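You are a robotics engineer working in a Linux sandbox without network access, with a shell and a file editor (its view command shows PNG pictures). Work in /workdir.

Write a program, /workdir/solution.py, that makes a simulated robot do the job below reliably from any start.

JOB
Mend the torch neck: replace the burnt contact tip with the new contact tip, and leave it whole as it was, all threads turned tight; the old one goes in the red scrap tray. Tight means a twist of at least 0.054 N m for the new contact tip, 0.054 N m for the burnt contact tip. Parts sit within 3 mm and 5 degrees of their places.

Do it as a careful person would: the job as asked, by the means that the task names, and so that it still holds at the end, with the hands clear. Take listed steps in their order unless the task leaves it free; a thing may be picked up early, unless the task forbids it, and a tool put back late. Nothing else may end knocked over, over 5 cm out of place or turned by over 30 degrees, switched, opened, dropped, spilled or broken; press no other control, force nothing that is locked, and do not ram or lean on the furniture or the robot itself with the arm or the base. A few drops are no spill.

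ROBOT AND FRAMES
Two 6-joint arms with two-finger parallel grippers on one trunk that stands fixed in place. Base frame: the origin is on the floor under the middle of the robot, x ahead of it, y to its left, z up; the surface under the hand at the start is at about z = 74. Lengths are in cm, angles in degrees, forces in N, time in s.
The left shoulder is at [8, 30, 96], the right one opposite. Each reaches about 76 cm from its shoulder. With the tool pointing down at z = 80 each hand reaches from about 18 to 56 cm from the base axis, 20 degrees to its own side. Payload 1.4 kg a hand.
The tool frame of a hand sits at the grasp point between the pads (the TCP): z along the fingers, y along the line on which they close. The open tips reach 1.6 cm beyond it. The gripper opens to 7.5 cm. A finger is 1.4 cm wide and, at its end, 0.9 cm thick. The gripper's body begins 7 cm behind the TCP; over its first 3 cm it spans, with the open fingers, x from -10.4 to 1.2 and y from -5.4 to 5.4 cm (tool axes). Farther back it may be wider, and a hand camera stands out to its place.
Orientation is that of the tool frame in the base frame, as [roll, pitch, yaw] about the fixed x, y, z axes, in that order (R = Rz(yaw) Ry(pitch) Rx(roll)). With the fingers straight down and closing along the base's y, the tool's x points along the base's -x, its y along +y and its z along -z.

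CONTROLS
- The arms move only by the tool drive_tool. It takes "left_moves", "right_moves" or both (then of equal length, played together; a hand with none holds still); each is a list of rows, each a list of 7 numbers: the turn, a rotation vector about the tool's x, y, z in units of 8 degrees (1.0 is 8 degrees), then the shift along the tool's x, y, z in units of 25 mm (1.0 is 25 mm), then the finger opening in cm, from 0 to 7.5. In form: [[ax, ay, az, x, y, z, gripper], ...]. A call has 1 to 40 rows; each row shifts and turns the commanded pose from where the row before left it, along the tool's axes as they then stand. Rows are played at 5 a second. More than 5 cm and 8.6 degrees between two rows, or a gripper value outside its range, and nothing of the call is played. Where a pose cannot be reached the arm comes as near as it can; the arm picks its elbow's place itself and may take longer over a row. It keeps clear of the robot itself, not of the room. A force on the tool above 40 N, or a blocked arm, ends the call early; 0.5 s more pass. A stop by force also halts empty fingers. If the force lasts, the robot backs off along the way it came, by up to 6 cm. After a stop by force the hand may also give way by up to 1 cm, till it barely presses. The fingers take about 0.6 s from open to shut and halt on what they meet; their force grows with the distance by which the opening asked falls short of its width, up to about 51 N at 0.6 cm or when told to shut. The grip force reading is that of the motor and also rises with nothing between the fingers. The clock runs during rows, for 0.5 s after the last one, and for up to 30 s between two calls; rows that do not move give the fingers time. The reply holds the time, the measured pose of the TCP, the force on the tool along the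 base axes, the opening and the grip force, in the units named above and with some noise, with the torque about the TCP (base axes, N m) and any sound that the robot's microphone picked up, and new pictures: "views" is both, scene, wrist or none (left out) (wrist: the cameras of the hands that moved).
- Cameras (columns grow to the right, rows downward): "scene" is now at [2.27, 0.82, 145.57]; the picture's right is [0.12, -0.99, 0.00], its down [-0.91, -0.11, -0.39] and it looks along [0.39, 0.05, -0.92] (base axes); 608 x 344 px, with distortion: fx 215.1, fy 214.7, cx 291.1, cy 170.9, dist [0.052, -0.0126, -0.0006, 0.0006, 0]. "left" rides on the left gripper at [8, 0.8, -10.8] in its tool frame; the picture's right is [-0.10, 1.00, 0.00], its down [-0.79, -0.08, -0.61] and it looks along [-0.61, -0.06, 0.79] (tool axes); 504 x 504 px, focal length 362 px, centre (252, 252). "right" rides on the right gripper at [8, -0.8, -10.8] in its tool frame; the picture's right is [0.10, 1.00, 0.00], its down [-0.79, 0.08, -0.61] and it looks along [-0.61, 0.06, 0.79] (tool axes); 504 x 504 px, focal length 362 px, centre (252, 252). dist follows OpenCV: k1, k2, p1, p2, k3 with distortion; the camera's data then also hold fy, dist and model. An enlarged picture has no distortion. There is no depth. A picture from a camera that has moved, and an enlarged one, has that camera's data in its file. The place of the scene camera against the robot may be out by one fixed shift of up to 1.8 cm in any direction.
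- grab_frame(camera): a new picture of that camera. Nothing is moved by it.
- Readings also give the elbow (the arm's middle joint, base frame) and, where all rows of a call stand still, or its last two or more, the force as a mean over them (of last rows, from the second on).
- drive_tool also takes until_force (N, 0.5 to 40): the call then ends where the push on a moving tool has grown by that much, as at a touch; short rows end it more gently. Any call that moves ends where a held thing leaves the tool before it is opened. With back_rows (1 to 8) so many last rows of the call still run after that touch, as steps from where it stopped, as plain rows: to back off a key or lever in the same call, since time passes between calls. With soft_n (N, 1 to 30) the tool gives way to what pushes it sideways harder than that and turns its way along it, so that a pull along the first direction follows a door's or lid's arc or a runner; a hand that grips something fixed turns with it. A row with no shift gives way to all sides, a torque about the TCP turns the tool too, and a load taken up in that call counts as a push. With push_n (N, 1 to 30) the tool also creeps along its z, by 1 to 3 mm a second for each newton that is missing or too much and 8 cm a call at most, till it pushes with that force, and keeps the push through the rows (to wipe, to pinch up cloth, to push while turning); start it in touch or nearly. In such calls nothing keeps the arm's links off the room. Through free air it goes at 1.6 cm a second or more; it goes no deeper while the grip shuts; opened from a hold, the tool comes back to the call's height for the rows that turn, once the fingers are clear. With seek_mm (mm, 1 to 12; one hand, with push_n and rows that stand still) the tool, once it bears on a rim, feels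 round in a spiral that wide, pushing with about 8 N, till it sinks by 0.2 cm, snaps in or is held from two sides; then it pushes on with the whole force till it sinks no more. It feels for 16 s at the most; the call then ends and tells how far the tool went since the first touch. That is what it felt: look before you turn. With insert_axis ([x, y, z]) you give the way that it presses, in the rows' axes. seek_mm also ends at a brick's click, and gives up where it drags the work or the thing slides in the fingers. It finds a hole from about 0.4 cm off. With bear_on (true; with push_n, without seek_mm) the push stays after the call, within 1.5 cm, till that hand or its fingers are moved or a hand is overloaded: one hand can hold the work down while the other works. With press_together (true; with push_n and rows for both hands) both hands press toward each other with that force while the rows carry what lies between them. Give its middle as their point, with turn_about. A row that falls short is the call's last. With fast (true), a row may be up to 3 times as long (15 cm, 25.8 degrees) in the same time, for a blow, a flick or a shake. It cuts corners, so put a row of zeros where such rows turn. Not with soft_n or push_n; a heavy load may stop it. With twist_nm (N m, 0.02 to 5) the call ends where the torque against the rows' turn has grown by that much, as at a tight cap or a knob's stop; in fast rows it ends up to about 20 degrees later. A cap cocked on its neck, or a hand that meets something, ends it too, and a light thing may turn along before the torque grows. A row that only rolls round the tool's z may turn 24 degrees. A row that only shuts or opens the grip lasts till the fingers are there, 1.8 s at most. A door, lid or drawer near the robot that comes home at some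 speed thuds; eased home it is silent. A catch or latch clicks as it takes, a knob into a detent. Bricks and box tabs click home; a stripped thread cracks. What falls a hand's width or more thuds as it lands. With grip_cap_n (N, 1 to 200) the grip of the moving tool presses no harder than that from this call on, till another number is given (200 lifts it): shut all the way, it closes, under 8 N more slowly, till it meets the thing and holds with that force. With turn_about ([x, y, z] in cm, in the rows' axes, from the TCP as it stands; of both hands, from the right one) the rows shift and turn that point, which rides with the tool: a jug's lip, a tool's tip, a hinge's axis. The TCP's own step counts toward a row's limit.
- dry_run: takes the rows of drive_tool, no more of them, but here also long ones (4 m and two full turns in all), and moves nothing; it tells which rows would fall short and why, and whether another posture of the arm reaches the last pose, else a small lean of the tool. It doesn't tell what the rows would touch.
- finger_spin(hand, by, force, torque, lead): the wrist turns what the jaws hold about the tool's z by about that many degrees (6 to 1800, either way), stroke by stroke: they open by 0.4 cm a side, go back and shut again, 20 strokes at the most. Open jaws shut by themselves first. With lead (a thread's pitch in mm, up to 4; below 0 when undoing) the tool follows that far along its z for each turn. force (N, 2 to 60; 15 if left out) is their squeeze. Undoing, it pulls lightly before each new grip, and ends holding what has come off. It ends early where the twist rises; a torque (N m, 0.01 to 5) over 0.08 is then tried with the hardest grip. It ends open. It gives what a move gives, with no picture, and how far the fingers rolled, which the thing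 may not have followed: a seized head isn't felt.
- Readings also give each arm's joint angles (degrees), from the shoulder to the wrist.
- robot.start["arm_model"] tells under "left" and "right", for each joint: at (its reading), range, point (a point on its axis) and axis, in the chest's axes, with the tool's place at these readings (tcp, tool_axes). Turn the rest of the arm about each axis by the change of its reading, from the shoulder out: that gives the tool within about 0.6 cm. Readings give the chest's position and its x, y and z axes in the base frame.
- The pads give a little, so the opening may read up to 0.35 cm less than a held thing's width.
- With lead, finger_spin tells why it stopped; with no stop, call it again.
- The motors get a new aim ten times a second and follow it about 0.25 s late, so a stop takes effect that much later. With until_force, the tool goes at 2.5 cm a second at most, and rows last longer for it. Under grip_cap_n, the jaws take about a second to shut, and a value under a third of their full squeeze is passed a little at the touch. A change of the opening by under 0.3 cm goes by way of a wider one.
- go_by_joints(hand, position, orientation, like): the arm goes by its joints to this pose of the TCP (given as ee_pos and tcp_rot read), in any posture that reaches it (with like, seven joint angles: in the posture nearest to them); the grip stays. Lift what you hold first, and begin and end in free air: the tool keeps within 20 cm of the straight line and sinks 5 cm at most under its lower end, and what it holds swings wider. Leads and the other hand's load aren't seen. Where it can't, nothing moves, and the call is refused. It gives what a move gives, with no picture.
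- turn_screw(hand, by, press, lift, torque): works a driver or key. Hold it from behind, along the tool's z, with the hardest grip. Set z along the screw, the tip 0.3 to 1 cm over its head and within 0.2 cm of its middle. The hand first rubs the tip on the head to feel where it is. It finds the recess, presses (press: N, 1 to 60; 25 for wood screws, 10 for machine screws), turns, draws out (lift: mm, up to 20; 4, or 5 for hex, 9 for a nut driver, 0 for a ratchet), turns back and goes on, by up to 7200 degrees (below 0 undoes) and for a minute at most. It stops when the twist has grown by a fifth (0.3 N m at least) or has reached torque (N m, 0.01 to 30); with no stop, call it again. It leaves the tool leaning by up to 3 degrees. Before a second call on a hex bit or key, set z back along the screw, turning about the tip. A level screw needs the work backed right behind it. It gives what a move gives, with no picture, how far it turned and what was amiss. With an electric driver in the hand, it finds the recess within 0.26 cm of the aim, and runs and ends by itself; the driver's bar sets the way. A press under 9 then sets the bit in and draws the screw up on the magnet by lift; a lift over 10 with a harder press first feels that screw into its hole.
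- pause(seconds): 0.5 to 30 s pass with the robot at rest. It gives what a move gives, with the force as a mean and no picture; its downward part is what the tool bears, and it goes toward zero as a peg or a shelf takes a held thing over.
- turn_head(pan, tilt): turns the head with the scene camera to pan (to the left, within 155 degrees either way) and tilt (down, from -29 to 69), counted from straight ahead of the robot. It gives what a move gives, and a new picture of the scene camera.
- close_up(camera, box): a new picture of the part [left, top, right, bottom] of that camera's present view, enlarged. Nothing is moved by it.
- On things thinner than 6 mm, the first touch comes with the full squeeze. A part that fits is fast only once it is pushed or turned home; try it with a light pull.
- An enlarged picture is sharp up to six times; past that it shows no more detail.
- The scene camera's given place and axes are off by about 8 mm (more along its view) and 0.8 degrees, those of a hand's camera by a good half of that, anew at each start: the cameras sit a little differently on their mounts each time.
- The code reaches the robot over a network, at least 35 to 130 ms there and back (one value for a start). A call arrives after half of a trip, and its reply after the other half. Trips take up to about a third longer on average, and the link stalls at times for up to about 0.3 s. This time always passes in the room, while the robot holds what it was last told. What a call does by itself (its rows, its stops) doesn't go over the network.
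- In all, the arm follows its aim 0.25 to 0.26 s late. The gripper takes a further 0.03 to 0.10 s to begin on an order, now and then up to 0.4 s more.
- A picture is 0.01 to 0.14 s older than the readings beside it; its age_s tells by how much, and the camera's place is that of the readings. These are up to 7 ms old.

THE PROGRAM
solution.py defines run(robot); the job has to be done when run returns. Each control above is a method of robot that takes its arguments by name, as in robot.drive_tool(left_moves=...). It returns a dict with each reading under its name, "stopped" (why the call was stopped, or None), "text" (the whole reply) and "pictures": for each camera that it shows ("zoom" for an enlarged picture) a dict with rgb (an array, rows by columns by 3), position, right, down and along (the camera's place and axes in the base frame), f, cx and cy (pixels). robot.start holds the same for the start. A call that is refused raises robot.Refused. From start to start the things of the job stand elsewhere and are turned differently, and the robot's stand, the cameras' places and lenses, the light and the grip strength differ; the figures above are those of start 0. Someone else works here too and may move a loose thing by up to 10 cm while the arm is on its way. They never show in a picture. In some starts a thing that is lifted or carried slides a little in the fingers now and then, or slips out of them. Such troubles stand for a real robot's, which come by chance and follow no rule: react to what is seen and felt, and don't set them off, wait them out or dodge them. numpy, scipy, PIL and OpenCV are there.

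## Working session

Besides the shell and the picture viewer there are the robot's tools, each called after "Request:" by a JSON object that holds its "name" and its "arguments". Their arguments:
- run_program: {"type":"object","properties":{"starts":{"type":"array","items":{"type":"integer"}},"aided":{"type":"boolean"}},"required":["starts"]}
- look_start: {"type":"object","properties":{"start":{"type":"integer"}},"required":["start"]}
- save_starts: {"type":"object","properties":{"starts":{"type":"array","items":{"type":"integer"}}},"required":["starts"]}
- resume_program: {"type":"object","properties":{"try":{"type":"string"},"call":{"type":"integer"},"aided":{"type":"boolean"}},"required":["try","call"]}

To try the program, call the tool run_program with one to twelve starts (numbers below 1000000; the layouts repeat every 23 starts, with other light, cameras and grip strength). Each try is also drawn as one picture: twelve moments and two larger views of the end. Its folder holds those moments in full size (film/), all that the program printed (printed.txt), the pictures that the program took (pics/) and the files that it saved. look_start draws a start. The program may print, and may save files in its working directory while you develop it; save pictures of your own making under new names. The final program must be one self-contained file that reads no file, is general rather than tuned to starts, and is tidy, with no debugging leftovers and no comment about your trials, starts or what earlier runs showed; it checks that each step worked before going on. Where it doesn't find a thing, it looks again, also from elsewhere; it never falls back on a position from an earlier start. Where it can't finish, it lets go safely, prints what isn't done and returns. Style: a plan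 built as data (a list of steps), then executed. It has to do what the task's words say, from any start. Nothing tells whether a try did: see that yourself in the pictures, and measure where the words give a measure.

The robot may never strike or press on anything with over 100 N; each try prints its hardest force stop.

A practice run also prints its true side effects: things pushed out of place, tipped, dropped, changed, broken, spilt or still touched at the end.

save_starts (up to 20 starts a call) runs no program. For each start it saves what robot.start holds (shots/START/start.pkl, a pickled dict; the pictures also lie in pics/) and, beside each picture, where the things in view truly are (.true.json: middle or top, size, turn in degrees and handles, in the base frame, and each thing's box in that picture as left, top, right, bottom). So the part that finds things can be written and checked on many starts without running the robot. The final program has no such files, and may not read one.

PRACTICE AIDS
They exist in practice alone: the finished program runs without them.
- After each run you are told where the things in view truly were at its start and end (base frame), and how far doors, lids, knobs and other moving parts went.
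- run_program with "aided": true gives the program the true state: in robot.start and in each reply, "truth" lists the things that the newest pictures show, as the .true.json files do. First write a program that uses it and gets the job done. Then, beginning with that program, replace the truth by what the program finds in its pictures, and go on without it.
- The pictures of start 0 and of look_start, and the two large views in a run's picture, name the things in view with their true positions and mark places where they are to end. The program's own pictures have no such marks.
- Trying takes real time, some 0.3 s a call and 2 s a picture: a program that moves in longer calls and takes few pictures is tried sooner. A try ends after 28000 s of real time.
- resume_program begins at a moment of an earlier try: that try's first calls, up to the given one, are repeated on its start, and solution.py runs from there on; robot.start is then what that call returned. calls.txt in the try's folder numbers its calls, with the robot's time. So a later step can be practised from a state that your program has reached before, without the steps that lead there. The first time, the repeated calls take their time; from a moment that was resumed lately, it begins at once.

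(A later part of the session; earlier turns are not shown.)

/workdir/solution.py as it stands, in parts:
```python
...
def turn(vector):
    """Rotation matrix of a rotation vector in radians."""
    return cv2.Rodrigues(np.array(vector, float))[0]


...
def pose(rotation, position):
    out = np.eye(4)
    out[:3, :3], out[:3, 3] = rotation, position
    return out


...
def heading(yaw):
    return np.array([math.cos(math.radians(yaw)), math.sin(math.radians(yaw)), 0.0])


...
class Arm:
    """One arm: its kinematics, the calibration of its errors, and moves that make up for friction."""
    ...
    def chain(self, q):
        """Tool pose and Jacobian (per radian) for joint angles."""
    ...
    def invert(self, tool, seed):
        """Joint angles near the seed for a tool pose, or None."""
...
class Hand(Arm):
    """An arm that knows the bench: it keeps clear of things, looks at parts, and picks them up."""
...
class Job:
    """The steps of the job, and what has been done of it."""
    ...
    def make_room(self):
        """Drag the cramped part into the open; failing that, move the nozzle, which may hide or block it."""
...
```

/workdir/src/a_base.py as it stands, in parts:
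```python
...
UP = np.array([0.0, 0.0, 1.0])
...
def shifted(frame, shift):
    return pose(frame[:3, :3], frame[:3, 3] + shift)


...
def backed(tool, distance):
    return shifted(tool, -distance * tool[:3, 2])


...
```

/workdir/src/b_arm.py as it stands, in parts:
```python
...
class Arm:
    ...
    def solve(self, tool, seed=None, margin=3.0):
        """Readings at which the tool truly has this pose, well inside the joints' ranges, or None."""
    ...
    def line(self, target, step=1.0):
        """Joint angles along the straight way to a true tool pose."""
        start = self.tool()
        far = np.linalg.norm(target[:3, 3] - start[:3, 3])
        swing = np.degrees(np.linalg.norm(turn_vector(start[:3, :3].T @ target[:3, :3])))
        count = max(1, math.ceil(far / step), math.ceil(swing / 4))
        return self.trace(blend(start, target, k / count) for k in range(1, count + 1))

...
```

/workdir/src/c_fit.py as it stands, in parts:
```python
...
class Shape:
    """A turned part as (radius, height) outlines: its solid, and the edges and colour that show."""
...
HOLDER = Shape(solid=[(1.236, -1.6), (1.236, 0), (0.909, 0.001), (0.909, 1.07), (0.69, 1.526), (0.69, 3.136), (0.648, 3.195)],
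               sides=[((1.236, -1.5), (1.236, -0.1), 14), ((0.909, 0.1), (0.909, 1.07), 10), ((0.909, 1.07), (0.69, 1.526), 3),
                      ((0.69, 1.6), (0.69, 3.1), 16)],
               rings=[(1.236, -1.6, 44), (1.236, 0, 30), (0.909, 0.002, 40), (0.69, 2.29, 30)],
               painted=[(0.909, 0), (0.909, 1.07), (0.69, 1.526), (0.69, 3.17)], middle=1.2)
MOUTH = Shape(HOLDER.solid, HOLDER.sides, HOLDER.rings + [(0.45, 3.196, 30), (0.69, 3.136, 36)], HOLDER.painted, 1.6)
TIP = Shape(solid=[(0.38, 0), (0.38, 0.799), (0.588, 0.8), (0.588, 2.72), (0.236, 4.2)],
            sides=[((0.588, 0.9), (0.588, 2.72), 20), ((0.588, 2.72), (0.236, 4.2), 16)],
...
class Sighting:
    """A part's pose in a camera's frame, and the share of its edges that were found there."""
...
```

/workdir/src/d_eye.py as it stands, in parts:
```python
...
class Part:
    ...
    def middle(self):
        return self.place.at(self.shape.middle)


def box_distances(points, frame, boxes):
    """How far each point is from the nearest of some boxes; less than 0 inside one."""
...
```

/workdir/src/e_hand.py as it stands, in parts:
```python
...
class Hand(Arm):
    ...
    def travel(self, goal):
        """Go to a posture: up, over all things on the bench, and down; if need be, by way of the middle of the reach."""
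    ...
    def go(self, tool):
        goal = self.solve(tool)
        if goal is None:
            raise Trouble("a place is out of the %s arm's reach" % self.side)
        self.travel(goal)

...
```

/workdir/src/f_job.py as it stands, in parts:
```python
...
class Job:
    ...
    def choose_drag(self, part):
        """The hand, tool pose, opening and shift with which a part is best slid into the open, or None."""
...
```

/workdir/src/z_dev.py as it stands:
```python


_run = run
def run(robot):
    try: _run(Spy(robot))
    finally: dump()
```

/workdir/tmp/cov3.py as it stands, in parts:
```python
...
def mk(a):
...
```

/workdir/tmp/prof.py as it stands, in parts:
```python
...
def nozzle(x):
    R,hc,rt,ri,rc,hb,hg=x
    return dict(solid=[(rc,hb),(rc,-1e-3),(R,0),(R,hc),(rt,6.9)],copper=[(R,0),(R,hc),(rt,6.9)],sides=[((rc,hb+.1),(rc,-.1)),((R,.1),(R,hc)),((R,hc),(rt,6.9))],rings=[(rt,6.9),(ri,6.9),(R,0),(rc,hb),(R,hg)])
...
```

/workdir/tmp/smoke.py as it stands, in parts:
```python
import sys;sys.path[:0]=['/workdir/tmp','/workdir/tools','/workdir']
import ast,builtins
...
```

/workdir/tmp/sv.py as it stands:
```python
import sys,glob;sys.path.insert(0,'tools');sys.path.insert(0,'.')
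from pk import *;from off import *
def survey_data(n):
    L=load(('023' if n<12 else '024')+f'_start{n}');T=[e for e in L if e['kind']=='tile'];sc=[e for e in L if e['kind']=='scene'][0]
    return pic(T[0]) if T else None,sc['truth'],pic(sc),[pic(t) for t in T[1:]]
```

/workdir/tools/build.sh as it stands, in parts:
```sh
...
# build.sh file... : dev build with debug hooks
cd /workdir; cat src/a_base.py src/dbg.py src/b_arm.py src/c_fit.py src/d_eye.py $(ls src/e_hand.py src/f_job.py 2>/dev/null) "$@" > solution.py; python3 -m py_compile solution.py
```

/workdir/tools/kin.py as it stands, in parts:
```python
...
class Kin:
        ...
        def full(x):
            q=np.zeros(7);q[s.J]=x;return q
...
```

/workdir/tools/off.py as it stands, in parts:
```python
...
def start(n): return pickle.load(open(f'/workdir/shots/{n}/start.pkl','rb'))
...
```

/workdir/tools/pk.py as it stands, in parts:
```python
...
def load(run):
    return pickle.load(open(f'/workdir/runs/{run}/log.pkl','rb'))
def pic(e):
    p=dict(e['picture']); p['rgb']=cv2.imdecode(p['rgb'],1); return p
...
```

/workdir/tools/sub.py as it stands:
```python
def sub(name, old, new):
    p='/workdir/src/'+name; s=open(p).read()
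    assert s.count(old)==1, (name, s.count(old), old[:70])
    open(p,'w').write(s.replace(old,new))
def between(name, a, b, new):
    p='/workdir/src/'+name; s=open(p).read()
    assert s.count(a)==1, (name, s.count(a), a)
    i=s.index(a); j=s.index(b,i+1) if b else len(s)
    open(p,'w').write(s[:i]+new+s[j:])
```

Request:
{"name": "run_program", "arguments": {"starts": [0,1,18,7,11,12,13,14,15,16,17,19], "aided": true}}

```text
start 0: the program crashed; ended at 1 s after 1 calls; force stops 0; side effects: none; picture: runs/033_start0/film.png
truly, at the start (base frame, cm): new contact tip middle [52.5, -8.3, 76.1], turned -7.0 degrees; gas nozzle middle [44.9, -8.0, 87.9], turned -90.0 degrees; red scrap tray top [34.4, 11.0, 74.4], turned 90.0 degrees; yellow plug middle [37.0, 45.5, 74.7], turned 0.0 degrees; blue plug middle [44.8, 45.1, 74.7], turned 0.0 degrees; red plug middle [40.9, 47.7, 74.7], turned 0.0 degrees; green plug middle [29.2, 44.7, 74.7], turned 0.0 degrees; black plug middle [33.1, 47.1, 74.7], turned 0.0 degrees; red scrap tray middle [34.4, 11.0, 75.4], turned -90.0 degrees; leaflet middle [66.0, 0.5, 87.3], turned -91.0 degrees
truly, at the end (base frame, cm): new contact tip middle [52.5, -8.3, 76.1], turned -7.0 degrees; gas nozzle middle [44.9, -8.0, 87.9], turned -90.0 degrees; red scrap tray top [34.4, 11.0, 74.4], turned 90.0 degrees; yellow plug middle [37.0, 45.5, 74.7], turned 0.0 degrees; blue plug middle [44.8, 45.1, 74.7], turned 0.0 degrees; red plug middle [40.9, 47.7, 74.7], turned 0.0 degrees; green plug middle [29.2, 44.7, 74.7], turned 0.0 degrees; black plug middle [33.1, 47.1, 74.7], turned 0.0 degrees; red scrap tray middle [34.4, 11.0, 75.4], turned -90.0 degrees; leaflet middle [66.0, 0.5, 87.3], turned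 -91.0 degrees
Traceback (most recent call last):
  File "solution.py", line 2025, in run
    _arm_hook(robot); _run2(robot)
                      ~~~~~^^^^^^^
  File "solution.py", line 1990, in run
    try: _run(Spy(robot))
         ~~~~^^^^^^^^^^^^
  File "solution.py", line 1984, in run
    if not attempt(step.act):
           ~~~~~~~^^^^^^^^^^
  File "solution.py", line 1966, in attempt
    act(job)
    ~~~^^^^^
  File "solution.py", line 1368, in look_round
    picture = self.overview()
  File "solution.py", line 1356, in overview
    hand.rest()
    ~~~~~~~~~^^
  File "solution.py", line 1041, in rest
    self.travel(self.rest_q)
    ~~~~~~~~~~~^^^^^^^^^^^^^
  File "solution.py", line 2021, in _hooked
    return _travel(self, goal)
  File "solution.py", line 1018, in travel
    wanted = min(1.5, self.clearance(self.q) - 0.3, self.clearance(goal) - 0.3)
                      ~~~~~~~~~~~~~~^^^^^^^^
  File "solution.py", line 993, in clearance
    return min(self.bench.distances(points).min(), points[:, 2].min() - TABLE)
               ~~~~~~~~~~~~~~~~~~~~^^^^^^^^
  File "solution.py", line 831, in distances
    return np.min([box_distances(points, frame, boxes) for frame, boxes in solids if frame is not None], axis=0)
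           ~~~~~~^^^^^^^^^^^^^^^^^^^^^^^^^^^^^^^^^^^^^^^^^^^^^^^^^^^^^^^^^^^^^^^^^^^^^^^^^^^^^^^^^^^^^^^^^^^^^^^
ValueError: zero-size array to reduction operation minimum which has no identity

start 1: the program crashed; ended at 1 s after 1 calls; force stops 0; side effects: none; picture: runs/033_start1/film.png
truly, at the start (base frame, cm): new contact tip middle [47.4, -21.2, 76.1], turned -42.0 degrees; gas nozzle middle [44.9, -3.0, 87.9], turned -90.0 degrees; red scrap tray top [34.4, 16.0, 74.4], turned 90.0 degrees; red scrap tray middle [34.4, 16.0, 75.4], turned -90.0 degrees; yellow plug middle [37.0, 50.5, 74.7], turned 0.0 degrees; blue plug middle [44.8, 50.1, 74.7], turned 0.0 degrees; green plug middle [29.2, 49.7, 74.7], turned 0.0 degrees; red plug middle [40.9, 52.7, 74.7], turned 0.0 degrees; black plug middle [33.1, 52.1, 74.7], turned 0.0 degrees; leaflet middle [63.6, -4.1, 87.3], turned -89.0 degrees
truly, at the end (base frame, cm): new contact tip middle [47.4, -21.2, 76.1], turned -42.0 degrees; gas nozzle middle [44.9, -3.0, 87.9], turned -90.0 degrees; red scrap tray top [34.4, 16.0, 74.4], turned 90.0 degrees; red scrap tray middle [34.4, 16.0, 75.4], turned -90.0 degrees; yellow plug middle [37.0, 50.5, 74.7], turned 0.0 degrees; blue plug middle [44.8, 50.1, 74.7], turned 0.0 degrees; green plug middle [29.2, 49.7, 74.7], turned 0.0 degrees; red plug middle [40.9, 52.7, 74.7], turned 0.0 degrees; black plug middle [33.1, 52.1, 74.7], turned 0.0 degrees; leaflet middle [63.6, -4.1, 87.3], turned -89.0 degrees
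Traceback (most recent call last):
  File "solution.py", line 2025, in run
    _arm_hook(robot); _run2(robot)
                      ~~~~~^^^^^^^
  File "solution.py", line 1990, in run
    try: _run(Spy(robot))
         ~~~~^^^^^^^^^^^^
  File "solution.py", line 1984, in run
    if not attempt(step.act):
           ~~~~~~~^^^^^^^^^^
  File "solution.py", line 1966, in attempt
    act(job)
    ~~~^^^^^
  File "solution.py", line 1368, in look_round
    picture = self.overview()
  File "solution.py", line 1356, in overview
    hand.rest()
    ~~~~~~~~~^^
  File "solution.py", line 1041, in rest
    self.travel(self.rest_q)
    ~~~~~~~~~~~^^^^^^^^^^^^^
  File "solution.py", line 2021, in _hooked
    return _travel(self, goal)
  File "solution.py", line 1018, in travel
    wanted = min(1.5, self.clearance(self.q) - 0.3, self.clearance(goal) - 0.3)
                      ~~~~~~~~~~~~~~^^^^^^^^
  File "solution.py", line 993, in clearance
    return min(self.bench.distances(points).min(), points[:, 2].min() - TABLE)
               ~~~~~~~~~~~~~~~~~~~~^^^^^^^^
  File "solution.py", line 831, in distances
    return np.min([box_distances(points, frame, boxes) for frame, boxes in solids if frame is not None], axis=0)
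           ~~~~~~^^^^^^^^^^^^^^^^^^^^^^^^^^^^^^^^^^^^^^^^^^^^^^^^^^^^^^^^^^^^^^^^^^^^^^^^^^^^^^^^^^^^^^^^^^^^^^^
ValueError: zero-size array to reduction operation minimum which has no identity

start 18: the program crashed; ended at 1 s after 1 calls; force stops 0; side effects: none; picture: runs/033_start18/film.png
truly, at the start (base frame, cm): new contact tip middle [43.0, -13.3, 76.1], turned -112.0 degrees; gas nozzle middle [44.9, 2.0, 87.9], turned -90.0 degrees; red scrap tray top [34.4, 21.0, 74.4], turned 90.0 degrees; red scrap tray middle [34.4, 21.0, 75.4], turned -90.0 degrees; blue plug middle [44.8, 55.1, 74.7], turned 0.0 degrees; yellow plug middle [37.0, 55.5, 74.7], turned 0.0 degrees; green plug middle [29.2, 54.7, 74.7], turned 0.0 degrees; red plug middle [40.9, 57.7, 74.7], turned 0.0 degrees; black plug middle [33.1, 57.1, 74.7], turned 0.0 degrees; leaflet middle [68.6, 2.4, 87.3], turned -98.0 degrees
truly, at the end (base frame, cm): new contact tip middle [43.0, -13.3, 76.1], turned -112.0 degrees; gas nozzle middle [44.9, 2.0, 87.9], turned -90.0 degrees; red scrap tray top [34.4, 21.0, 74.4], turned 90.0 degrees; red scrap tray middle [34.4, 21.0, 75.4], turned -90.0 degrees; blue plug middle [44.8, 55.1, 74.7], turned 0.0 degrees; yellow plug middle [37.0, 55.5, 74.7], turned 0.0 degrees; green plug middle [29.2, 54.7, 74.7], turned 0.0 degrees; red plug middle [40.9, 57.7, 74.7], turned 0.0 degrees; black plug middle [33.1, 57.1, 74.7], turned 0.0 degrees; leaflet middle [68.6, 2.4, 87.3], turned -98.0 degrees
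Traceback (most recent call last):
  File "solution.py", line 2025, in run
    _arm_hook(robot); _run2(robot)
                      ~~~~~^^^^^^^
  File "solution.py", line 1990, in run
    try: _run(Spy(robot))
         ~~~~^^^^^^^^^^^^
  File "solution.py", line 1984, in run
    if not attempt(step.act):
           ~~~~~~~^^^^^^^^^^
  File "solution.py", line 1966, in attempt
    act(job)
    ~~~^^^^^
  File "solution.py", line 1368, in look_round
    picture = self.overview()
  File "solution.py", line 1356, in overview
    hand.rest()
    ~~~~~~~~~^^
  File "solution.py", line 1041, in rest
    self.travel(self.rest_q)
    ~~~~~~~~~~~^^^^^^^^^^^^^
  File "solution.py", line 2021, in _hooked
    return _travel(self, goal)
  File "solution.py", line 1018, in travel
    wanted = min(1.5, self.clearance(self.q) - 0.3, self.clearance(goal) - 0.3)
                      ~~~~~~~~~~~~~~^^^^^^^^
  File "solution.py", line 993, in clearance
    return min(self.bench.distances(points).min(), points[:, 2].min() - TABLE)
               ~~~~~~~~~~~~~~~~~~~~^^^^^^^^
  File "solution.py", line 831, in distances
    return np.min([box_distances(points, frame, boxes) for frame, boxes in solids if frame is not None], axis=0)
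           ~~~~~~^^^^^^^^^^^^^^^^^^^^^^^^^^^^^^^^^^^^^^^^^^^^^^^^^^^^^^^^^^^^^^^^^^^^^^^^^^^^^^^^^^^^^^^^^^^^^^^
ValueError: zero-size array to reduction operation minimum which has no identity

start 7: the program crashed; ended at 2 s after 1 calls; force stops 0; side effects: none; picture: runs/033_start7/film.png
truly, at the start (base frame, cm): new contact tip middle [50.1, -2.1, 76.1], turned -72.0 degrees; gas nozzle middle [39.9, -3.0, 87.9], turned -90.0 degrees; red scrap tray top [29.4, 16.0, 74.4], turned 90.0 degrees; red scrap tray middle [29.4, 16.0, 75.4], turned -90.0 degrees; blue plug middle [39.8, 50.1, 74.7], turned 0.0 degrees; leaflet middle [63.2, -3.0, 87.3], turned -89.0 degrees
truly, at the end (base frame, cm): new contact tip middle [50.1, -2.1, 76.1], turned -72.0 degrees; gas nozzle middle [39.9, -3.0, 87.9], turned -90.0 degrees; red scrap tray top [29.4, 16.0, 74.4], turned 90.0 degrees; red scrap tray middle [29.4, 16.0, 75.4], turned -90.0 degrees; blue plug middle [39.8, 50.1, 74.7], turned 0.0 degrees; yellow plug middle [32.0, 50.5, 74.7], turned 0.0 degrees; red plug middle [35.9, 52.7, 74.7], turned 0.0 degrees; leaflet middle [63.2, -3.0, 87.3], turned -89.0 degrees
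Traceback (most recent call last):
  File "solution.py", line 2025, in run
    _arm_hook(robot); _run2(robot)
                      ~~~~~^^^^^^^
  File "solution.py", line 1990, in run
    try: _run(Spy(robot))
         ~~~~^^^^^^^^^^^^
  File "solution.py", line 1984, in run
    if not attempt(step.act):
           ~~~~~~~^^^^^^^^^^
  File "solution.py", line 1966, in attempt
    act(job)
    ~~~^^^^^
  File "solution.py", line 1368, in look_round
    picture = self.overview()
  File "solution.py", line 1356, in overview
    hand.rest()
    ~~~~~~~~~^^
  File "solution.py", line 1041, in rest
    self.travel(self.rest_q)
    ~~~~~~~~~~~^^^^^^^^^^^^^
  File "solution.py", line 2021, in _hooked
    return _travel(self, goal)
  File "solution.py", line 1018, in travel
    wanted = min(1.5, self.clearance(self.q) - 0.3, self.clearance(goal) - 0.3)
                      ~~~~~~~~~~~~~~^^^^^^^^
  File "solution.py", line 993, in clearance
    return min(self.bench.distances(points).min(), points[:, 2].min() - TABLE)
               ~~~~~~~~~~~~~~~~~~~~^^^^^^^^
  File "solution.py", line 831, in distances
    return np.min([box_distances(points, frame, boxes) for frame, boxes in solids if frame is not None], axis=0)
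           ~~~~~~^^^^^^^^^^^^^^^^^^^^^^^^^^^^^^^^^^^^^^^^^^^^^^^^^^^^^^^^^^^^^^^^^^^^^^^^^^^^^^^^^^^^^^^^^^^^^^^
ValueError: zero-size array to reduction operation minimum which has no identity

start 11: the program crashed; ended at 2 s after 1 calls; force stops 0; side effects: none; picture: runs/033_start11/film.png
truly, at the start (base frame, cm): new contact tip middle [29.6, -0.5, 76.1], turned -91.0 degrees; gas nozzle middle [34.9, 7.0, 87.9], turned -90.0 degrees; red scrap tray top [24.4, 26.0, 74.4], turned 90.0 degrees; red scrap tray middle [24.4, 26.0, 75.4], turned -90.0 degrees; leaflet middle [65.6, 14.1, 87.3], turned -92.0 degrees; yellow plug middle [27.0, 60.5, 74.7], turned 0.0 degrees; red plug middle [30.9, 62.7, 74.7], turned 0.0 degrees; green plug middle [19.2, 59.7, 74.7], turned 0.0 degrees; black plug middle [23.1, 62.1, 74.7], turned 0.0 degrees
truly, at the end (base frame, cm): new contact tip middle [29.6, -0.5, 76.1], turned -91.0 degrees; gas nozzle middle [34.9, 7.0, 87.9], turned -90.0 degrees; red scrap tray top [24.4, 26.0, 74.4], turned 90.0 degrees; red scrap tray middle [24.4, 26.0, 75.4], turned -90.0 degrees; leaflet middle [65.6, 14.1, 87.3], turned -92.0 degrees; green plug middle [19.2, 59.7, 74.7], turned 0.0 degrees
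Traceback (most recent call last):
  File "solution.py", line 2025, in run
    _arm_hook(robot); _run2(robot)
                      ~~~~~^^^^^^^
  File "solution.py", line 1990, in run
    try: _run(Spy(robot))
         ~~~~^^^^^^^^^^^^
  File "solution.py", line 1984, in run
    if not attempt(step.act):
           ~~~~~~~^^^^^^^^^^
  File "solution.py", line 1966, in attempt
    act(job)
    ~~~^^^^^
  File "solution.py", line 1368, in look_round
    picture = self.overview()
  File "solution.py", line 1356, in overview
    hand.rest()
    ~~~~~~~~~^^
  File "solution.py", line 1041, in rest
    self.travel(self.rest_q)
    ~~~~~~~~~~~^^^^^^^^^^^^^
  File "solution.py", line 2021, in _hooked
    return _travel(self, goal)
  File "solution.py", line 1018, in travel
    wanted = min(1.5, self.clearance(self.q) - 0.3, self.clearance(goal) - 0.3)
                      ~~~~~~~~~~~~~~^^^^^^^^
  File "solution.py", line 993, in clearance
    return min(self.bench.distances(points).min(), points[:, 2].min() - TABLE)
               ~~~~~~~~~~~~~~~~~~~~^^^^^^^^
  File "solution.py", line 831, in distances
    return np.min([box_distances(points, frame, boxes) for frame, boxes in solids if frame is not None], axis=0)
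           ~~~~~~^^^^^^^^^^^^^^^^^^^^^^^^^^^^^^^^^^^^^^^^^^^^^^^^^^^^^^^^^^^^^^^^^^^^^^^^^^^^^^^^^^^^^^^^^^^^^^^
ValueError: zero-size array to reduction operation minimum which has no identity

start 12: the program crashed; ended at 1 s after 1 calls; force stops 0; side effects: none; picture: runs/033_start12/film.png
truly, at the start (base frame, cm): new contact tip middle [27.2, 3.1, 76.1], turned -80.0 degrees; gas nozzle middle [39.9, -3.0, 87.9], turned -90.0 degrees; red scrap tray top [30.1, -12.9, 74.4], turned -14.0 degrees; red scrap tray middle [30.1, -12.9, 75.4], turned 166.0 degrees; blue plug middle [39.8, 50.1, 74.7], turned 0.0 degrees; yellow plug middle [32.0, 50.5, 74.7], turned 0.0 degrees; red plug middle [35.9, 52.7, 74.7], turned 0.0 degrees; leaflet middle [65.5, -4.0, 87.3], turned -69.0 degrees
truly, at the end (base frame, cm): new contact tip middle [27.2, 3.1, 76.1], turned -80.0 degrees; gas nozzle middle [39.9, -3.0, 87.9], turned -90.0 degrees; red scrap tray top [30.1, -12.9, 74.4], turned -14.0 degrees; red scrap tray middle [30.1, -12.9, 75.4], turned 166.0 degrees; blue plug middle [39.8, 50.1, 74.7], turned 0.0 degrees; yellow plug middle [32.0, 50.5, 74.7], turned 0.0 degrees; red plug middle [35.9, 52.7, 74.7], turned 0.0 degrees; leaflet middle [65.5, -4.0, 87.3], turned -69.0 degrees
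Traceback (most recent call last):
  File "solution.py", line 2025, in run
    _arm_hook(robot); _run2(robot)
                      ~~~~~^^^^^^^
  File "solution.py", line 1990, in run
    try: _run(Spy(robot))
         ~~~~^^^^^^^^^^^^
  File "solution.py", line 1984, in run
    if not attempt(step.act):
           ~~~~~~~^^^^^^^^^^
  File "solution.py", line 1966, in attempt
    act(job)
    ~~~^^^^^
  File "solution.py", line 1368, in look_round
    picture = self.overview()
  File "solution.py", line 1356, in overview
    hand.rest()
    ~~~~~~~~~^^
  File "solution.py", line 1041, in rest
    self.travel(self.rest_q)
    ~~~~~~~~~~~^^^^^^^^^^^^^
  File "solution.py", line 2021, in _hooked
    return _travel(self, goal)
  File "solution.py", line 1018, in travel
    wanted = min(1.5, self.clearance(self.q) - 0.3, self.clearance(goal) - 0.3)
                      ~~~~~~~~~~~~~~^^^^^^^^
  File "solution.py", line 993, in clearance
    return min(self.bench.distances(points).min(), points[:, 2].min() - TABLE)
               ~~~~~~~~~~~~~~~~~~~~^^^^^^^^
  File "solution.py", line 831, in distances
    return np.min([box_distances(points, frame, boxes) for frame, boxes in solids if frame is not None], axis=0)
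           ~~~~~~^^^^^^^^^^^^^^^^^^^^^^^^^^^^^^^^^^^^^^^^^^^^^^^^^^^^^^^^^^^^^^^^^^^^^^^^^^^^^^^^^^^^^^^^^^^^^^^
ValueError: zero-size array to reduction operation minimum which has no identity

start 13: the program crashed; ended at 1 s after 1 calls; force stops 0; side effects: none; picture: runs/033_start13/film.png
truly, at the start (base frame, cm): new contact tip middle [34.3, -21.8, 76.1], turned -3.0 degrees; gas nozzle middle [39.9, -8.0, 87.9], turned -90.0 degrees; red scrap tray top [29.4, 11.0, 74.4], turned 90.0 degrees; blue plug middle [39.8, 45.1, 74.7], turned 0.0 degrees; yellow plug middle [32.0, 45.5, 74.7], turned 0.0 degrees; red plug middle [35.9, 47.7, 74.7], turned 0.0 degrees; black plug middle [28.1, 47.1, 74.7], turned 0.0 degrees; green plug middle [24.2, 44.7, 74.7], turned 0.0 degrees; red scrap tray middle [29.4, 11.0, 75.4], turned -90.0 degrees; leaflet middle [73.9, -1.3, 87.3], turned -97.0 degrees
truly, at the end (base frame, cm): new contact tip middle [34.3, -21.8, 76.1], turned -3.0 degrees; gas nozzle middle [39.9, -8.0, 87.9], turned -90.0 degrees; red scrap tray top [29.4, 11.0, 74.4], turned 90.0 degrees; blue plug middle [39.8, 45.1, 74.7], turned 0.0 degrees; yellow plug middle [32.0, 45.5, 74.7], turned 0.0 degrees; red plug middle [35.9, 47.7, 74.7], turned 0.0 degrees; black plug middle [28.1, 47.1, 74.7], turned 0.0 degrees; green plug middle [24.2, 44.7, 74.7], turned 0.0 degrees; red scrap tray middle [29.4, 11.0, 75.4], turned -90.0 degrees; leaflet middle [73.9, -1.3, 87.3], turned -97.0 degrees
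Traceback (most recent call last):
  File "solution.py", line 2025, in run
    _arm_hook(robot); _run2(robot)
                      ~~~~~^^^^^^^
  File "solution.py", line 1990, in run
    try: _run(Spy(robot))
         ~~~~^^^^^^^^^^^^
  File "solution.py", line 1984, in run
    if not attempt(step.act):
           ~~~~~~~^^^^^^^^^^
  File "solution.py", line 1966, in attempt
    act(job)
    ~~~^^^^^
  File "solution.py", line 1368, in look_round
    picture = self.overview()
  File "solution.py", line 1356, in overview
    hand.rest()
    ~~~~~~~~~^^
  File "solution.py", line 1041, in rest
    self.travel(self.rest_q)
    ~~~~~~~~~~~^^^^^^^^^^^^^
  File "solution.py", line 2021, in _hooked
    return _travel(self, goal)
  File "solution.py", line 1018, in travel
    wanted = min(1.5, self.clearance(self.q) - 0.3, self.clearance(goal) - 0.3)
                      ~~~~~~~~~~~~~~^^^^^^^^
  File "solution.py", line 993, in clearance
    return min(self.bench.distances(points).min(), points[:, 2].min() - TABLE)
               ~~~~~~~~~~~~~~~~~~~~^^^^^^^^
  File "solution.py", line 831, in distances
    return np.min([box_distances(points, frame, boxes) for frame, boxes in solids if frame is not None], axis=0)
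           ~~~~~~^^^^^^^^^^^^^^^^^^^^^^^^^^^^^^^^^^^^^^^^^^^^^^^^^^^^^^^^^^^^^^^^^^^^^^^^^^^^^^^^^^^^^^^^^^^^^^^
ValueError: zero-size array to reduction operation minimum which has no identity

start 14: the program crashed; ended at 1 s after 1 calls; force stops 0; side effects: none; picture: runs/033_start14/film.png
truly, at the start (base frame, cm): new contact tip middle [38.1, -5.4, 76.1], turned -173.0 degrees; gas nozzle middle [39.9, 2.0, 87.9], turned -90.0 degrees; red scrap tray top [30.6, 4.4, 74.4], turned -84.0 degrees; blue plug middle [39.8, 55.1, 74.7], turned 0.0 degrees; red scrap tray middle [30.6, 4.4, 75.4], turned 96.0 degrees; leaflet middle [65.9, -5.8, 87.3], turned -92.0 degrees
truly, at the end (base frame, cm): new contact tip middle [38.1, -5.4, 76.1], turned -173.0 degrees; gas nozzle middle [39.9, 2.0, 87.9], turned -90.0 degrees; red scrap tray top [30.6, 4.4, 74.4], turned -84.0 degrees; blue plug middle [39.8, 55.1, 74.7], turned 0.0 degrees; yellow plug middle [32.0, 55.5, 74.7], turned 0.0 degrees; red scrap tray middle [30.6, 4.4, 75.4], turned 96.0 degrees; red plug middle [35.9, 57.7, 74.7], turned 0.0 degrees; leaflet middle [65.9, -5.8, 87.3], turned -92.0 degrees
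Traceback (most recent call last):
  File "solution.py", line 2025, in run
    _arm_hook(robot); _run2(robot)
                      ~~~~~^^^^^^^
  File "solution.py", line 1990, in run
    try: _run(Spy(robot))
         ~~~~^^^^^^^^^^^^
  File "solution.py", line 1984, in run
    if not attempt(step.act):
           ~~~~~~~^^^^^^^^^^
  File "solution.py", line 1966, in attempt
    act(job)
    ~~~^^^^^
  File "solution.py", line 1368, in look_round
    picture = self.overview()
  File "solution.py", line 1356, in overview
    hand.rest()
    ~~~~~~~~~^^
  File "solution.py", line 1041, in rest
    self.travel(self.rest_q)
    ~~~~~~~~~~~^^^^^^^^^^^^^
  File "solution.py", line 2021, in _hooked
    return _travel(self, goal)
  File "solution.py", line 1018, in travel
    wanted = min(1.5, self.clearance(self.q) - 0.3, self.clearance(goal) - 0.3)
                      ~~~~~~~~~~~~~~^^^^^^^^
  File "solution.py", line 993, in clearance
    return min(self.bench.distances(points).min(), points[:, 2].min() - TABLE)
               ~~~~~~~~~~~~~~~~~~~~^^^^^^^^
  File "solution.py", line 831, in distances
    return np.min([box_distances(points, frame, boxes) for frame, boxes in solids if frame is not None], axis=0)
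           ~~~~~~^^^^^^^^^^^^^^^^^^^^^^^^^^^^^^^^^^^^^^^^^^^^^^^^^^^^^^^^^^^^^^^^^^^^^^^^^^^^^^^^^^^^^^^^^^^^^^^
ValueError: zero-size array to reduction operation minimum which has no identity

start 15: the program crashed; ended at 1 s after 1 calls; force stops 0; side effects: none; picture: runs/033_start15/film.png
truly, at the start (base frame, cm): new contact tip middle [43.5, -17.8, 76.1], turned -87.0 degrees; gas nozzle middle [44.9, -13.0, 87.9], turned -90.0 degrees; red scrap tray top [34.4, 6.0, 74.4], turned 90.0 degrees; yellow plug middle [37.0, 40.5, 74.7], turned 0.0 degrees; blue plug middle [44.8, 40.1, 74.7], turned 0.0 degrees; red plug middle [40.9, 42.7, 74.7], turned 0.0 degrees; black plug middle [33.1, 42.1, 74.7], turned 0.0 degrees; green plug middle [29.2, 39.7, 74.7], turned 0.0 degrees; red scrap tray middle [34.4, 6.0, 75.4], turned -90.0 degrees; leaflet middle [64.1, -1.1, 87.3], turned -94.0 degrees
truly, at the end (base frame, cm): new contact tip middle [43.5, -17.8, 76.1], turned -87.0 degrees; gas nozzle middle [44.9, -13.0, 87.9], turned -90.0 degrees; red scrap tray top [34.4, 6.0, 74.4], turned 90.0 degrees; yellow plug middle [37.0, 40.5, 74.7], turned 0.0 degrees; blue plug middle [44.8, 40.1, 74.7], turned 0.0 degrees; red plug middle [40.9, 42.7, 74.7], turned 0.0 degrees; black plug middle [33.1, 42.1, 74.7], turned 0.0 degrees; green plug middle [29.2, 39.7, 74.7], turned 0.0 degrees; red scrap tray middle [34.4, 6.0, 75.4], turned -90.0 degrees; leaflet middle [64.1, -1.1, 87.3], turned -94.0 degrees
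Traceback (most recent call last):
  File "solution.py", line 2025, in run
    _arm_hook(robot); _run2(robot)
                      ~~~~~^^^^^^^
  File "solution.py", line 1990, in run
    try: _run(Spy(robot))
         ~~~~^^^^^^^^^^^^
  File "solution.py", line 1984, in run
    if not attempt(step.act):
           ~~~~~~~^^^^^^^^^^
  File "solution.py", line 1966, in attempt
    act(job)
    ~~~^^^^^
  File "solution.py", line 1368, in look_round
    picture = self.overview()
  File "solution.py", line 1356, in overview
    hand.rest()
    ~~~~~~~~~^^
  File "solution.py", line 1041, in rest
    self.travel(self.rest_q)
    ~~~~~~~~~~~^^^^^^^^^^^^^
  File "solution.py", line 2021, in _hooked
    return _travel(self, goal)
  File "solution.py", line 1018, in travel
    wanted = min(1.5, self.clearance(self.q) - 0.3, self.clearance(goal) - 0.3)
                      ~~~~~~~~~~~~~~^^^^^^^^
  File "solution.py", line 993, in clearance
    return min(self.bench.distances(points).min(), points[:, 2].min() - TABLE)
               ~~~~~~~~~~~~~~~~~~~~^^^^^^^^
  File "solution.py", line 831, in distances
    return np.min([box_distances(points, frame, boxes) for frame, boxes in solids if frame is not None], axis=0)
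           ~~~~~~^^^^^^^^^^^^^^^^^^^^^^^^^^^^^^^^^^^^^^^^^^^^^^^^^^^^^^^^^^^^^^^^^^^^^^^^^^^^^^^^^^^^^^^^^^^^^^^
ValueError: zero-size array to reduction operation minimum which has no identity

start 16: the program crashed; ended at 1 s after 1 calls; force stops 0; side effects: none; picture: runs/033_start16/film.png
truly, at the start (base frame, cm): new contact tip middle [37.4, -17.4, 76.1], turned -164.0 degrees; gas nozzle middle [36.7, -12.7, 87.9], turned -135.0 degrees; red scrap tray top [42.7, 8.2, 74.4], turned 45.0 degrees; leaflet middle [54.5, -41.0, 87.3], turned -129.0 degrees; red scrap tray middle [42.7, 8.2, 75.4], turned -135.0 degrees; green plug middle [62.9, 35.6, 74.7], turned -45.0 degrees; black plug middle [67.3, 34.6, 74.7], turned -45.0 degrees; yellow plug middle [68.9, 30.7, 74.7], turned -45.0 degrees; red plug middle [73.3, 29.5, 74.7], turned -45.0 degrees; blue plug middle [74.2, 24.9, 74.7], turned -45.0 degrees
truly, at the end (base frame, cm): new contact tip middle [37.4, -17.4, 76.1], turned -164.0 degrees; gas nozzle middle [36.7, -12.7, 87.9], turned -135.0 degrees; red scrap tray top [42.7, 8.2, 74.4], turned 45.0 degrees; leaflet middle [54.5, -41.0, 87.3], turned -129.0 degrees; red scrap tray middle [42.7, 8.2, 75.4], turned -135.0 degrees; green plug middle [62.9, 35.6, 74.7], turned -45.0 degrees; black plug middle [67.3, 34.6, 74.7], turned -45.0 degrees; yellow plug middle [68.9, 30.7, 74.7], turned -45.0 degrees; red plug middle [73.3, 29.5, 74.7], turned -45.0 degrees; blue plug middle [74.2, 24.9, 74.7], turned -45.0 degrees
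Traceback (most recent call last):
  File "solution.py", line 2025, in run
    _arm_hook(robot); _run2(robot)
                      ~~~~~^^^^^^^
  File "solution.py", line 1990, in run
    try: _run(Spy(robot))
         ~~~~^^^^^^^^^^^^
  File "solution.py", line 1984, in run
    if not attempt(step.act):
           ~~~~~~~^^^^^^^^^^
  File "solution.py", line 1966, in attempt
    act(job)
    ~~~^^^^^
  File "solution.py", line 1368, in look_round
    picture = self.overview()
  File "solution.py", line 1356, in overview
    hand.rest()
    ~~~~~~~~~^^
  File "solution.py", line 1041, in rest
    self.travel(self.rest_q)
    ~~~~~~~~~~~^^^^^^^^^^^^^
  File "solution.py", line 2021, in _hooked
    return _travel(self, goal)
  File "solution.py", line 1018, in travel
    wanted = min(1.5, self.clearance(self.q) - 0.3, self.clearance(goal) - 0.3)
                      ~~~~~~~~~~~~~~^^^^^^^^
  File "solution.py", line 993, in clearance
    return min(self.bench.distances(points).min(), points[:, 2].min() - TABLE)
               ~~~~~~~~~~~~~~~~~~~~^^^^^^^^
  File "solution.py", line 831, in distances
    return np.min([box_distances(points, frame, boxes) for frame, boxes in solids if frame is not None], axis=0)
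           ~~~~~~^^^^^^^^^^^^^^^^^^^^^^^^^^^^^^^^^^^^^^^^^^^^^^^^^^^^^^^^^^^^^^^^^^^^^^^^^^^^^^^^^^^^^^^^^^^^^^^
ValueError: zero-size array to reduction operation minimum which has no identity

start 17: the program crashed; ended at 2 s after 1 calls; force stops 0; side effects: none; picture: runs/033_start17/film.png
truly, at the start (base frame, cm): new contact tip middle [44.8, 2.1, 76.1], turned 45.0 degrees; gas nozzle middle [39.9, 7.0, 87.9], turned -90.0 degrees; red scrap tray top [29.4, 26.0, 74.4], turned 90.0 degrees; red scrap tray middle [29.4, 26.0, 75.4], turned -90.0 degrees; leaflet middle [63.3, -6.3, 87.3], turned -76.0 degrees
truly, at the end (base frame, cm): gas nozzle middle [39.9, 7.0, 87.9], turned -90.0 degrees; red scrap tray top [29.4, 26.0, 74.4], turned 90.0 degrees; red scrap tray middle [29.4, 26.0, 75.4], turned -90.0 degrees; leaflet middle [63.3, -6.3, 87.3], turned -76.0 degrees
Traceback (most recent call last):
  File "solution.py", line 2025, in run
    _arm_hook(robot); _run2(robot)
                      ~~~~~^^^^^^^
  File "solution.py", line 1990, in run
    try: _run(Spy(robot))
         ~~~~^^^^^^^^^^^^
  File "solution.py", line 1984, in run
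    if not attempt(step.act):
           ~~~~~~~^^^^^^^^^^
  File "solution.py", line 1966, in attempt
    act(job)
    ~~~^^^^^
  File "solution.py", line 1368, in look_round
    picture = self.overview()
  File "solution.py", line 1356, in overview
    hand.rest()
    ~~~~~~~~~^^
  File "solution.py", line 1041, in rest
    self.travel(self.rest_q)
    ~~~~~~~~~~~^^^^^^^^^^^^^
  File "solution.py", line 2021, in _hooked
    return _travel(self, goal)
  File "solution.py", line 1018, in travel
    wanted = min(1.5, self.clearance(self.q) - 0.3, self.clearance(goal) - 0.3)
                      ~~~~~~~~~~~~~~^^^^^^^^
  File "solution.py", line 993, in clearance
    return min(self.bench.distances(points).min(), points[:, 2].min() - TABLE)
               ~~~~~~~~~~~~~~~~~~~~^^^^^^^^
  File "solution.py", line 831, in distances
    return np.min([box_distances(points, frame, boxes) for frame, boxes in solids if frame is not None], axis=0)
           ~~~~~~^^^^^^^^^^^^^^^^^^^^^^^^^^^^^^^^^^^^^^^^^^^^^^^^^^^^^^^^^^^^^^^^^^^^^^^^^^^^^^^^^^^^^^^^^^^^^^^
ValueError: zero-size array to reduction operation minimum which has no identity

start 19: the program crashed; ended at 2 s after 1 calls; force stops 0; side effects: none; picture: runs/033_start19/film.png
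truly, at the start (base frame, cm): new contact tip middle [45.5, 3.6, 76.1], turned -174.0 degrees; gas nozzle middle [39.9, 7.0, 87.9], turned -90.0 degrees; red scrap tray top [29.4, 26.0, 74.4], turned 90.0 degrees; red scrap tray middle [29.4, 26.0, 75.4], turned -90.0 degrees; leaflet middle [61.8, 7.5, 87.3], turned -82.0 degrees
truly, at the end (base frame, cm): gas nozzle middle [39.9, 7.0, 87.9], turned -90.0 degrees; red scrap tray top [29.4, 26.0, 74.4], turned 90.0 degrees; red scrap tray middle [29.4, 26.0, 75.4], turned -90.0 degrees; leaflet middle [61.8, 7.5, 87.3], turned -82.0 degrees; blue plug middle [39.8, 60.1, 74.7], turned 0.0 degrees
Traceback (most recent call last):
  File "solution.py", line 2025, in run
    _arm_hook(robot); _run2(robot)
                      ~~~~~^^^^^^^
  File "solution.py", line 1990, in run
    try: _run(Spy(robot))
         ~~~~^^^^^^^^^^^^
  File "solution.py", line 1984, in run
    if not attempt(step.act):
           ~~~~~~~^^^^^^^^^^
  File "solution.py", line 1966, in attempt
    act(job)
    ~~~^^^^^
  File "solution.py", line 1368, in look_round
    picture = self.overview()
  File "solution.py", line 1356, in overview
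    hand.rest()
    ~~~~~~~~~^^
  File "solution.py", line 1041, in rest
    self.travel(self.rest_q)
    ~~~~~~~~~~~^^^^^^^^^^^^^
  File "solution.py", line 2021, in _hooked
    return _travel(self, goal)
  File "solution.py", line 1018, in travel
    wanted = min(1.5, self.clearance(self.q) - 0.3, self.clearance(goal) - 0.3)
                      ~~~~~~~~~~~~~~^^^^^^^^
  File "solution.py", line 993, in clearance
    return min(self.bench.distances(points).min(), points[:, 2].min() - TABLE)
               ~~~~~~~~~~~~~~~~~~~~^^^^^^^^
  File "solution.py", line 831, in distances
    return np.min([box_distances(points, frame, boxes) for frame, boxes in solids if frame is not None], axis=0)
           ~~~~~~^^^^^^^^^^^^^^^^^^^^^^^^^^^^^^^^^^^^^^^^^^^^^^^^^^^^^^^^^^^^^^^^^^^^^^^^^^^^^^^^^^^^^^^^^^^^^^^
ValueError: zero-size array to reduction operation minimum which has no identity
```

```bash
cd /workdir; cat > tmp/e5.py <<'E'
import sys;sys.path.insert(0,'/workdir/tools')
from sub import *
sub('d_eye.py','''        return np.min([box_distances(points, frame, boxes) for frame, boxes in solids if frame is not None], axis=0)
''','''        known = [box_distances(points, frame, boxes) for frame, boxes in solids if frame is not None]
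        return functools.reduce(np.minimum, known, np.full(len(points), np.inf))
''')
sub('c_fit.py','''MOUTH = Shape(HOLDER.solid, HOLDER.sides, HOLDER.rings + [(0.45, 3.196, 30), (0.69, 3.136, 36)], HOLDER.painted, 1.6)
''','')
E
python3 tmp/e5.py; bash tools/build.sh src/z_dev.py src/z_drop.py; cat > tmp/mock.py <<'E'
# a kinematic mock: ideal arms, the head picture of a logged run, and sightings made up from a little world model
import sys;sys.path[:0]=['/workdir/tmp','/workdir/tools','/workdir']
from pk import *;from off import *
import solution as S, numpy as np, math
from scipy.spatial.transform import Rotation
run=sys.argv[1] if len(sys.argv)>1 else '032_start0';n=int(run.split('start')[1])%23
L=load(run);OV=[pic(e) for e in L if e['kind']=='overview']
class Mock:
    class Refused(Exception): pass
    def __init__(s):
        s.start=start(n);s.r={k:v for k,v in s.start.items() if k not in('pictures','truth')};s.r['text']='';s.r['stopped']=None
        s.arm={h:S.Arm(s,h) for h in('left','right')};s.T={h:a.chain(a.q)[0] for h,a in s.arm.items()};s.calls=0
    def out(s,**p):
        s.calls+=1
        for h,a in s.arm.items():
            T=s.T[h];q=a.invert(T,a.q);a.q=a.q if q is None else q
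            s.r[h+'_ee_pos']=T[:3,3].tolist();s.r[h+'_tcp_rot']=Rotation.from_matrix(T[:3,:3]).as_euler('xyz',degrees=True).tolist()
            j=np.zeros(7);j[S.JOINTS]=a.q;s.r[h+'_joint angles']=j.tolist()
        return dict(s.r,pictures=p)
    def drive_tool(s,**k):
        for h in s.arm:
            for r in k.get(h+'_moves',[]):
                s.T[h]=s.T[h]@S.pose(S.turn(np.radians(np.array(r[:3])*8)),np.array(r[3:6])*2.5);s.r[h+'_opening']=max(r[6],s.width())
                a=s.arm[h];q=a.invert(s.T[h],a.q);a.q=a.q if q is None else q
        return s.out()
    def width(s): return 0
    def go_by_joints(s,hand,position,orientation):
        s.T[hand]=S.pose(Rotation.from_euler('xyz',orientation,degrees=True).as_matrix(),position);return s.out()
    def pause(s,seconds): return s.out()
    def turn_head(s,**k): return s.out(scene=s.start['pictures']['scene'])
    def grab_frame(s,camera): return s.out(**{camera:s.start['pictures'][camera]})
    def close_up(s,camera,box): return s.out(zoom=OV[0] if camera=='scene' else s.start['pictures'][camera])
if __name__=='__main__':
    m=Mock();S.ATTEMPTS=1;S.run(m);print(m.calls,'calls')
    # second pass: pretend that sightings agree with what is expected
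    m=Mock();S.ATTEMPTS=3;jobs=[];init=S.Job.__init__
    def I(s,r): init(s,r);jobs.append(s)
    S.Job.__init__=I
    S.Hand.calibrate=lambda s:setattr(s,'calibrated',True)
    S.Hand.sight=lambda s,shape,colour,guess,*a:S.Sighting(guess.origin.copy(),guess.axis,.9)
    S.Hand.examine=lambda s,part,*a:part.place
    S.Hand.check_grip=lambda s,part:None
    S.Job.look_at_tray=lambda s:None
    m.width=lambda:1.2
    free=iter([True]+[False]*99);S.Hand.comes_free=lambda s:next(free)
    S.Job.survey=lambda s,p=None,f=S.Job.survey:f(s,p) if p else None
    S.Job.feel_in=lambda s,*a,f=S.Job.feel_in,**k:s.bench.neck+3.2*S.UP
    S.Job.stroke=lambda s,*a,f=S.Job.stroke:f(s,*a)*0+.2
    S.run(m);print(m.calls,'calls')
    J=jobs[-1];B=J.bench
    for part in (B.burnt,B.nozzle):
        part.place=S.Sighting(B.neck*[1,1,0]+[-4,-2,74+part.shape.radius],S.heading(-40),.9);J.cramped=part;J.make_room();print('dragged to',part.middle()-B.neck)
    B.new.place=None;J.cramped=B.new;J.make_room();print('moved to',B.nozzle.middle()-B.neck)
E
cd tmp; python3 smoke.py; time python3 mock.py 2>&1 | tail -20 | cut -c1-200
```

```text
undefined set()
attrs {'T', 'astype', 'tolist'}
unused ['state', 'truth'] []
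ok
151 calls
dragged to [-7.52 -8.04 -9.81]
Traceback (most recent call last):
  File "/workdir/tmp/mock.py", line 52, in <module>
    part.place=S.Sighting(B.neck*[1,1,0]+[-4,-2,74+part.shape.radius],S.heading(-40),.9);J.cramped=part;J.make_room();print('dragged to',part.middle()-B.neck)
                                                                                                        ~~~~~~~~~~~^^
  File "/workdir/solution.py", line 1772, in make_room
    if part.place is not None and self.drag(part):
                                  ~~~~~~~~~^^^^^^
  File "/workdir/solution.py", line 1569, in drag
    hand.go(shifted(tool, 5 * UP))
    ~~~~~~~^^^^^^^^^^^^^^^^^^^^^^^
  File "/workdir/solution.py", line 1034, in go
    self.travel(goal)
    ~~~~~~~~~~~^^^^^^
  File "/workdir/solution.py", line 2021, in _hooked
    return _travel(self, goal)
  File "/workdir/solution.py", line 1028, in travel
    raise Trouble("the %s hand has no free way" % self.side)
solution.Trouble: the right hand has no free way
real	0m48.552s
user	0m47.742s
sys	0m0.955s
```

```bash
cd /workdir/tmp; cat > t14.py <<'E'
import sys;sys.path[:0]=['/workdir/tmp','/workdir/tools','/workdir']
from g1 import *
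import multiprocessing as mp
from cov3 import mk
def one(a):
    J,B,part,loc=mk(a)
    w=J.choose_drag(part)
    if w is None: return a,loc,'none'
    h,tool,op,sh=w;h.q=h.rest_q;h.opening=op;h.follow=lambda p:None
    out=[]
    for up in (5,8,12):
        try: h.go(shifted(tool,up*UP));out.append('ok')
        except Trouble as t: out.append(str(t)[-9:])
    try:
        h.q=h.solve(shifted(tool,5*UP));h.line(tool);h.q=h.solve(backed(shifted(tool,sh),5));h.travel(h.rest_q);out.append('ok')
    except Trouble as t: out.append(str(t)[-9:])
    return a,loc,out
if __name__=='__main__':
    R=mp.Pool().map(one,[(n,k) for n in range(23) for k in range(4)],1)
    print(len(R),sum(r[2]=='none' for r in R));[print(r) for r in R if r[2]!='none' and (r[2][0]!='ok' or r[2][3]!='ok')]
E
time python3 t14.py; python3 mock.py 2>/dev/null | head | cut -c1-150
```

```text
92 9
((7, 1), ([-1.6, 3.1], 40), [' free way', 'ok', 'ok', 'ok'])
((9, 3), ([-3.1, -2.1], 176), [' free way', 'ok', 'ok', 'ok'])
((18, 2), ([-0.2, 1.4], -36), [' free way', 'ok', 'ok', 'ok'])
((19, 0), ([1.1, 4.2], -73), [' free way', 'ok', 'ok', 'ok'])
((19, 2), ([-0.1, -3.6], 72), [' free way', 'ok', 'ok', 'ok'])
((20, 2), ([-1.2, -0.3], -168), [' free way', 'ok', 'ok', 'ok'])
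Trouble: the right hand's views of the neck and of its fingers don't agree
Not done: calibrate the hand on the neck; take the nozzle off; make room to grip a cramped part; unscrew the burnt tip; put the burnt tip in the scrap
53 calls
Trouble: the new tip is not to be seen
Done: the new tip is tight, the nozzle is on, and the burnt tip is in the scrap tray.
151 calls
dragged to [-7.52 -8.04 -9.81]
real	4m43.850s
user	9m20.813s
sys	0m0.333s
```

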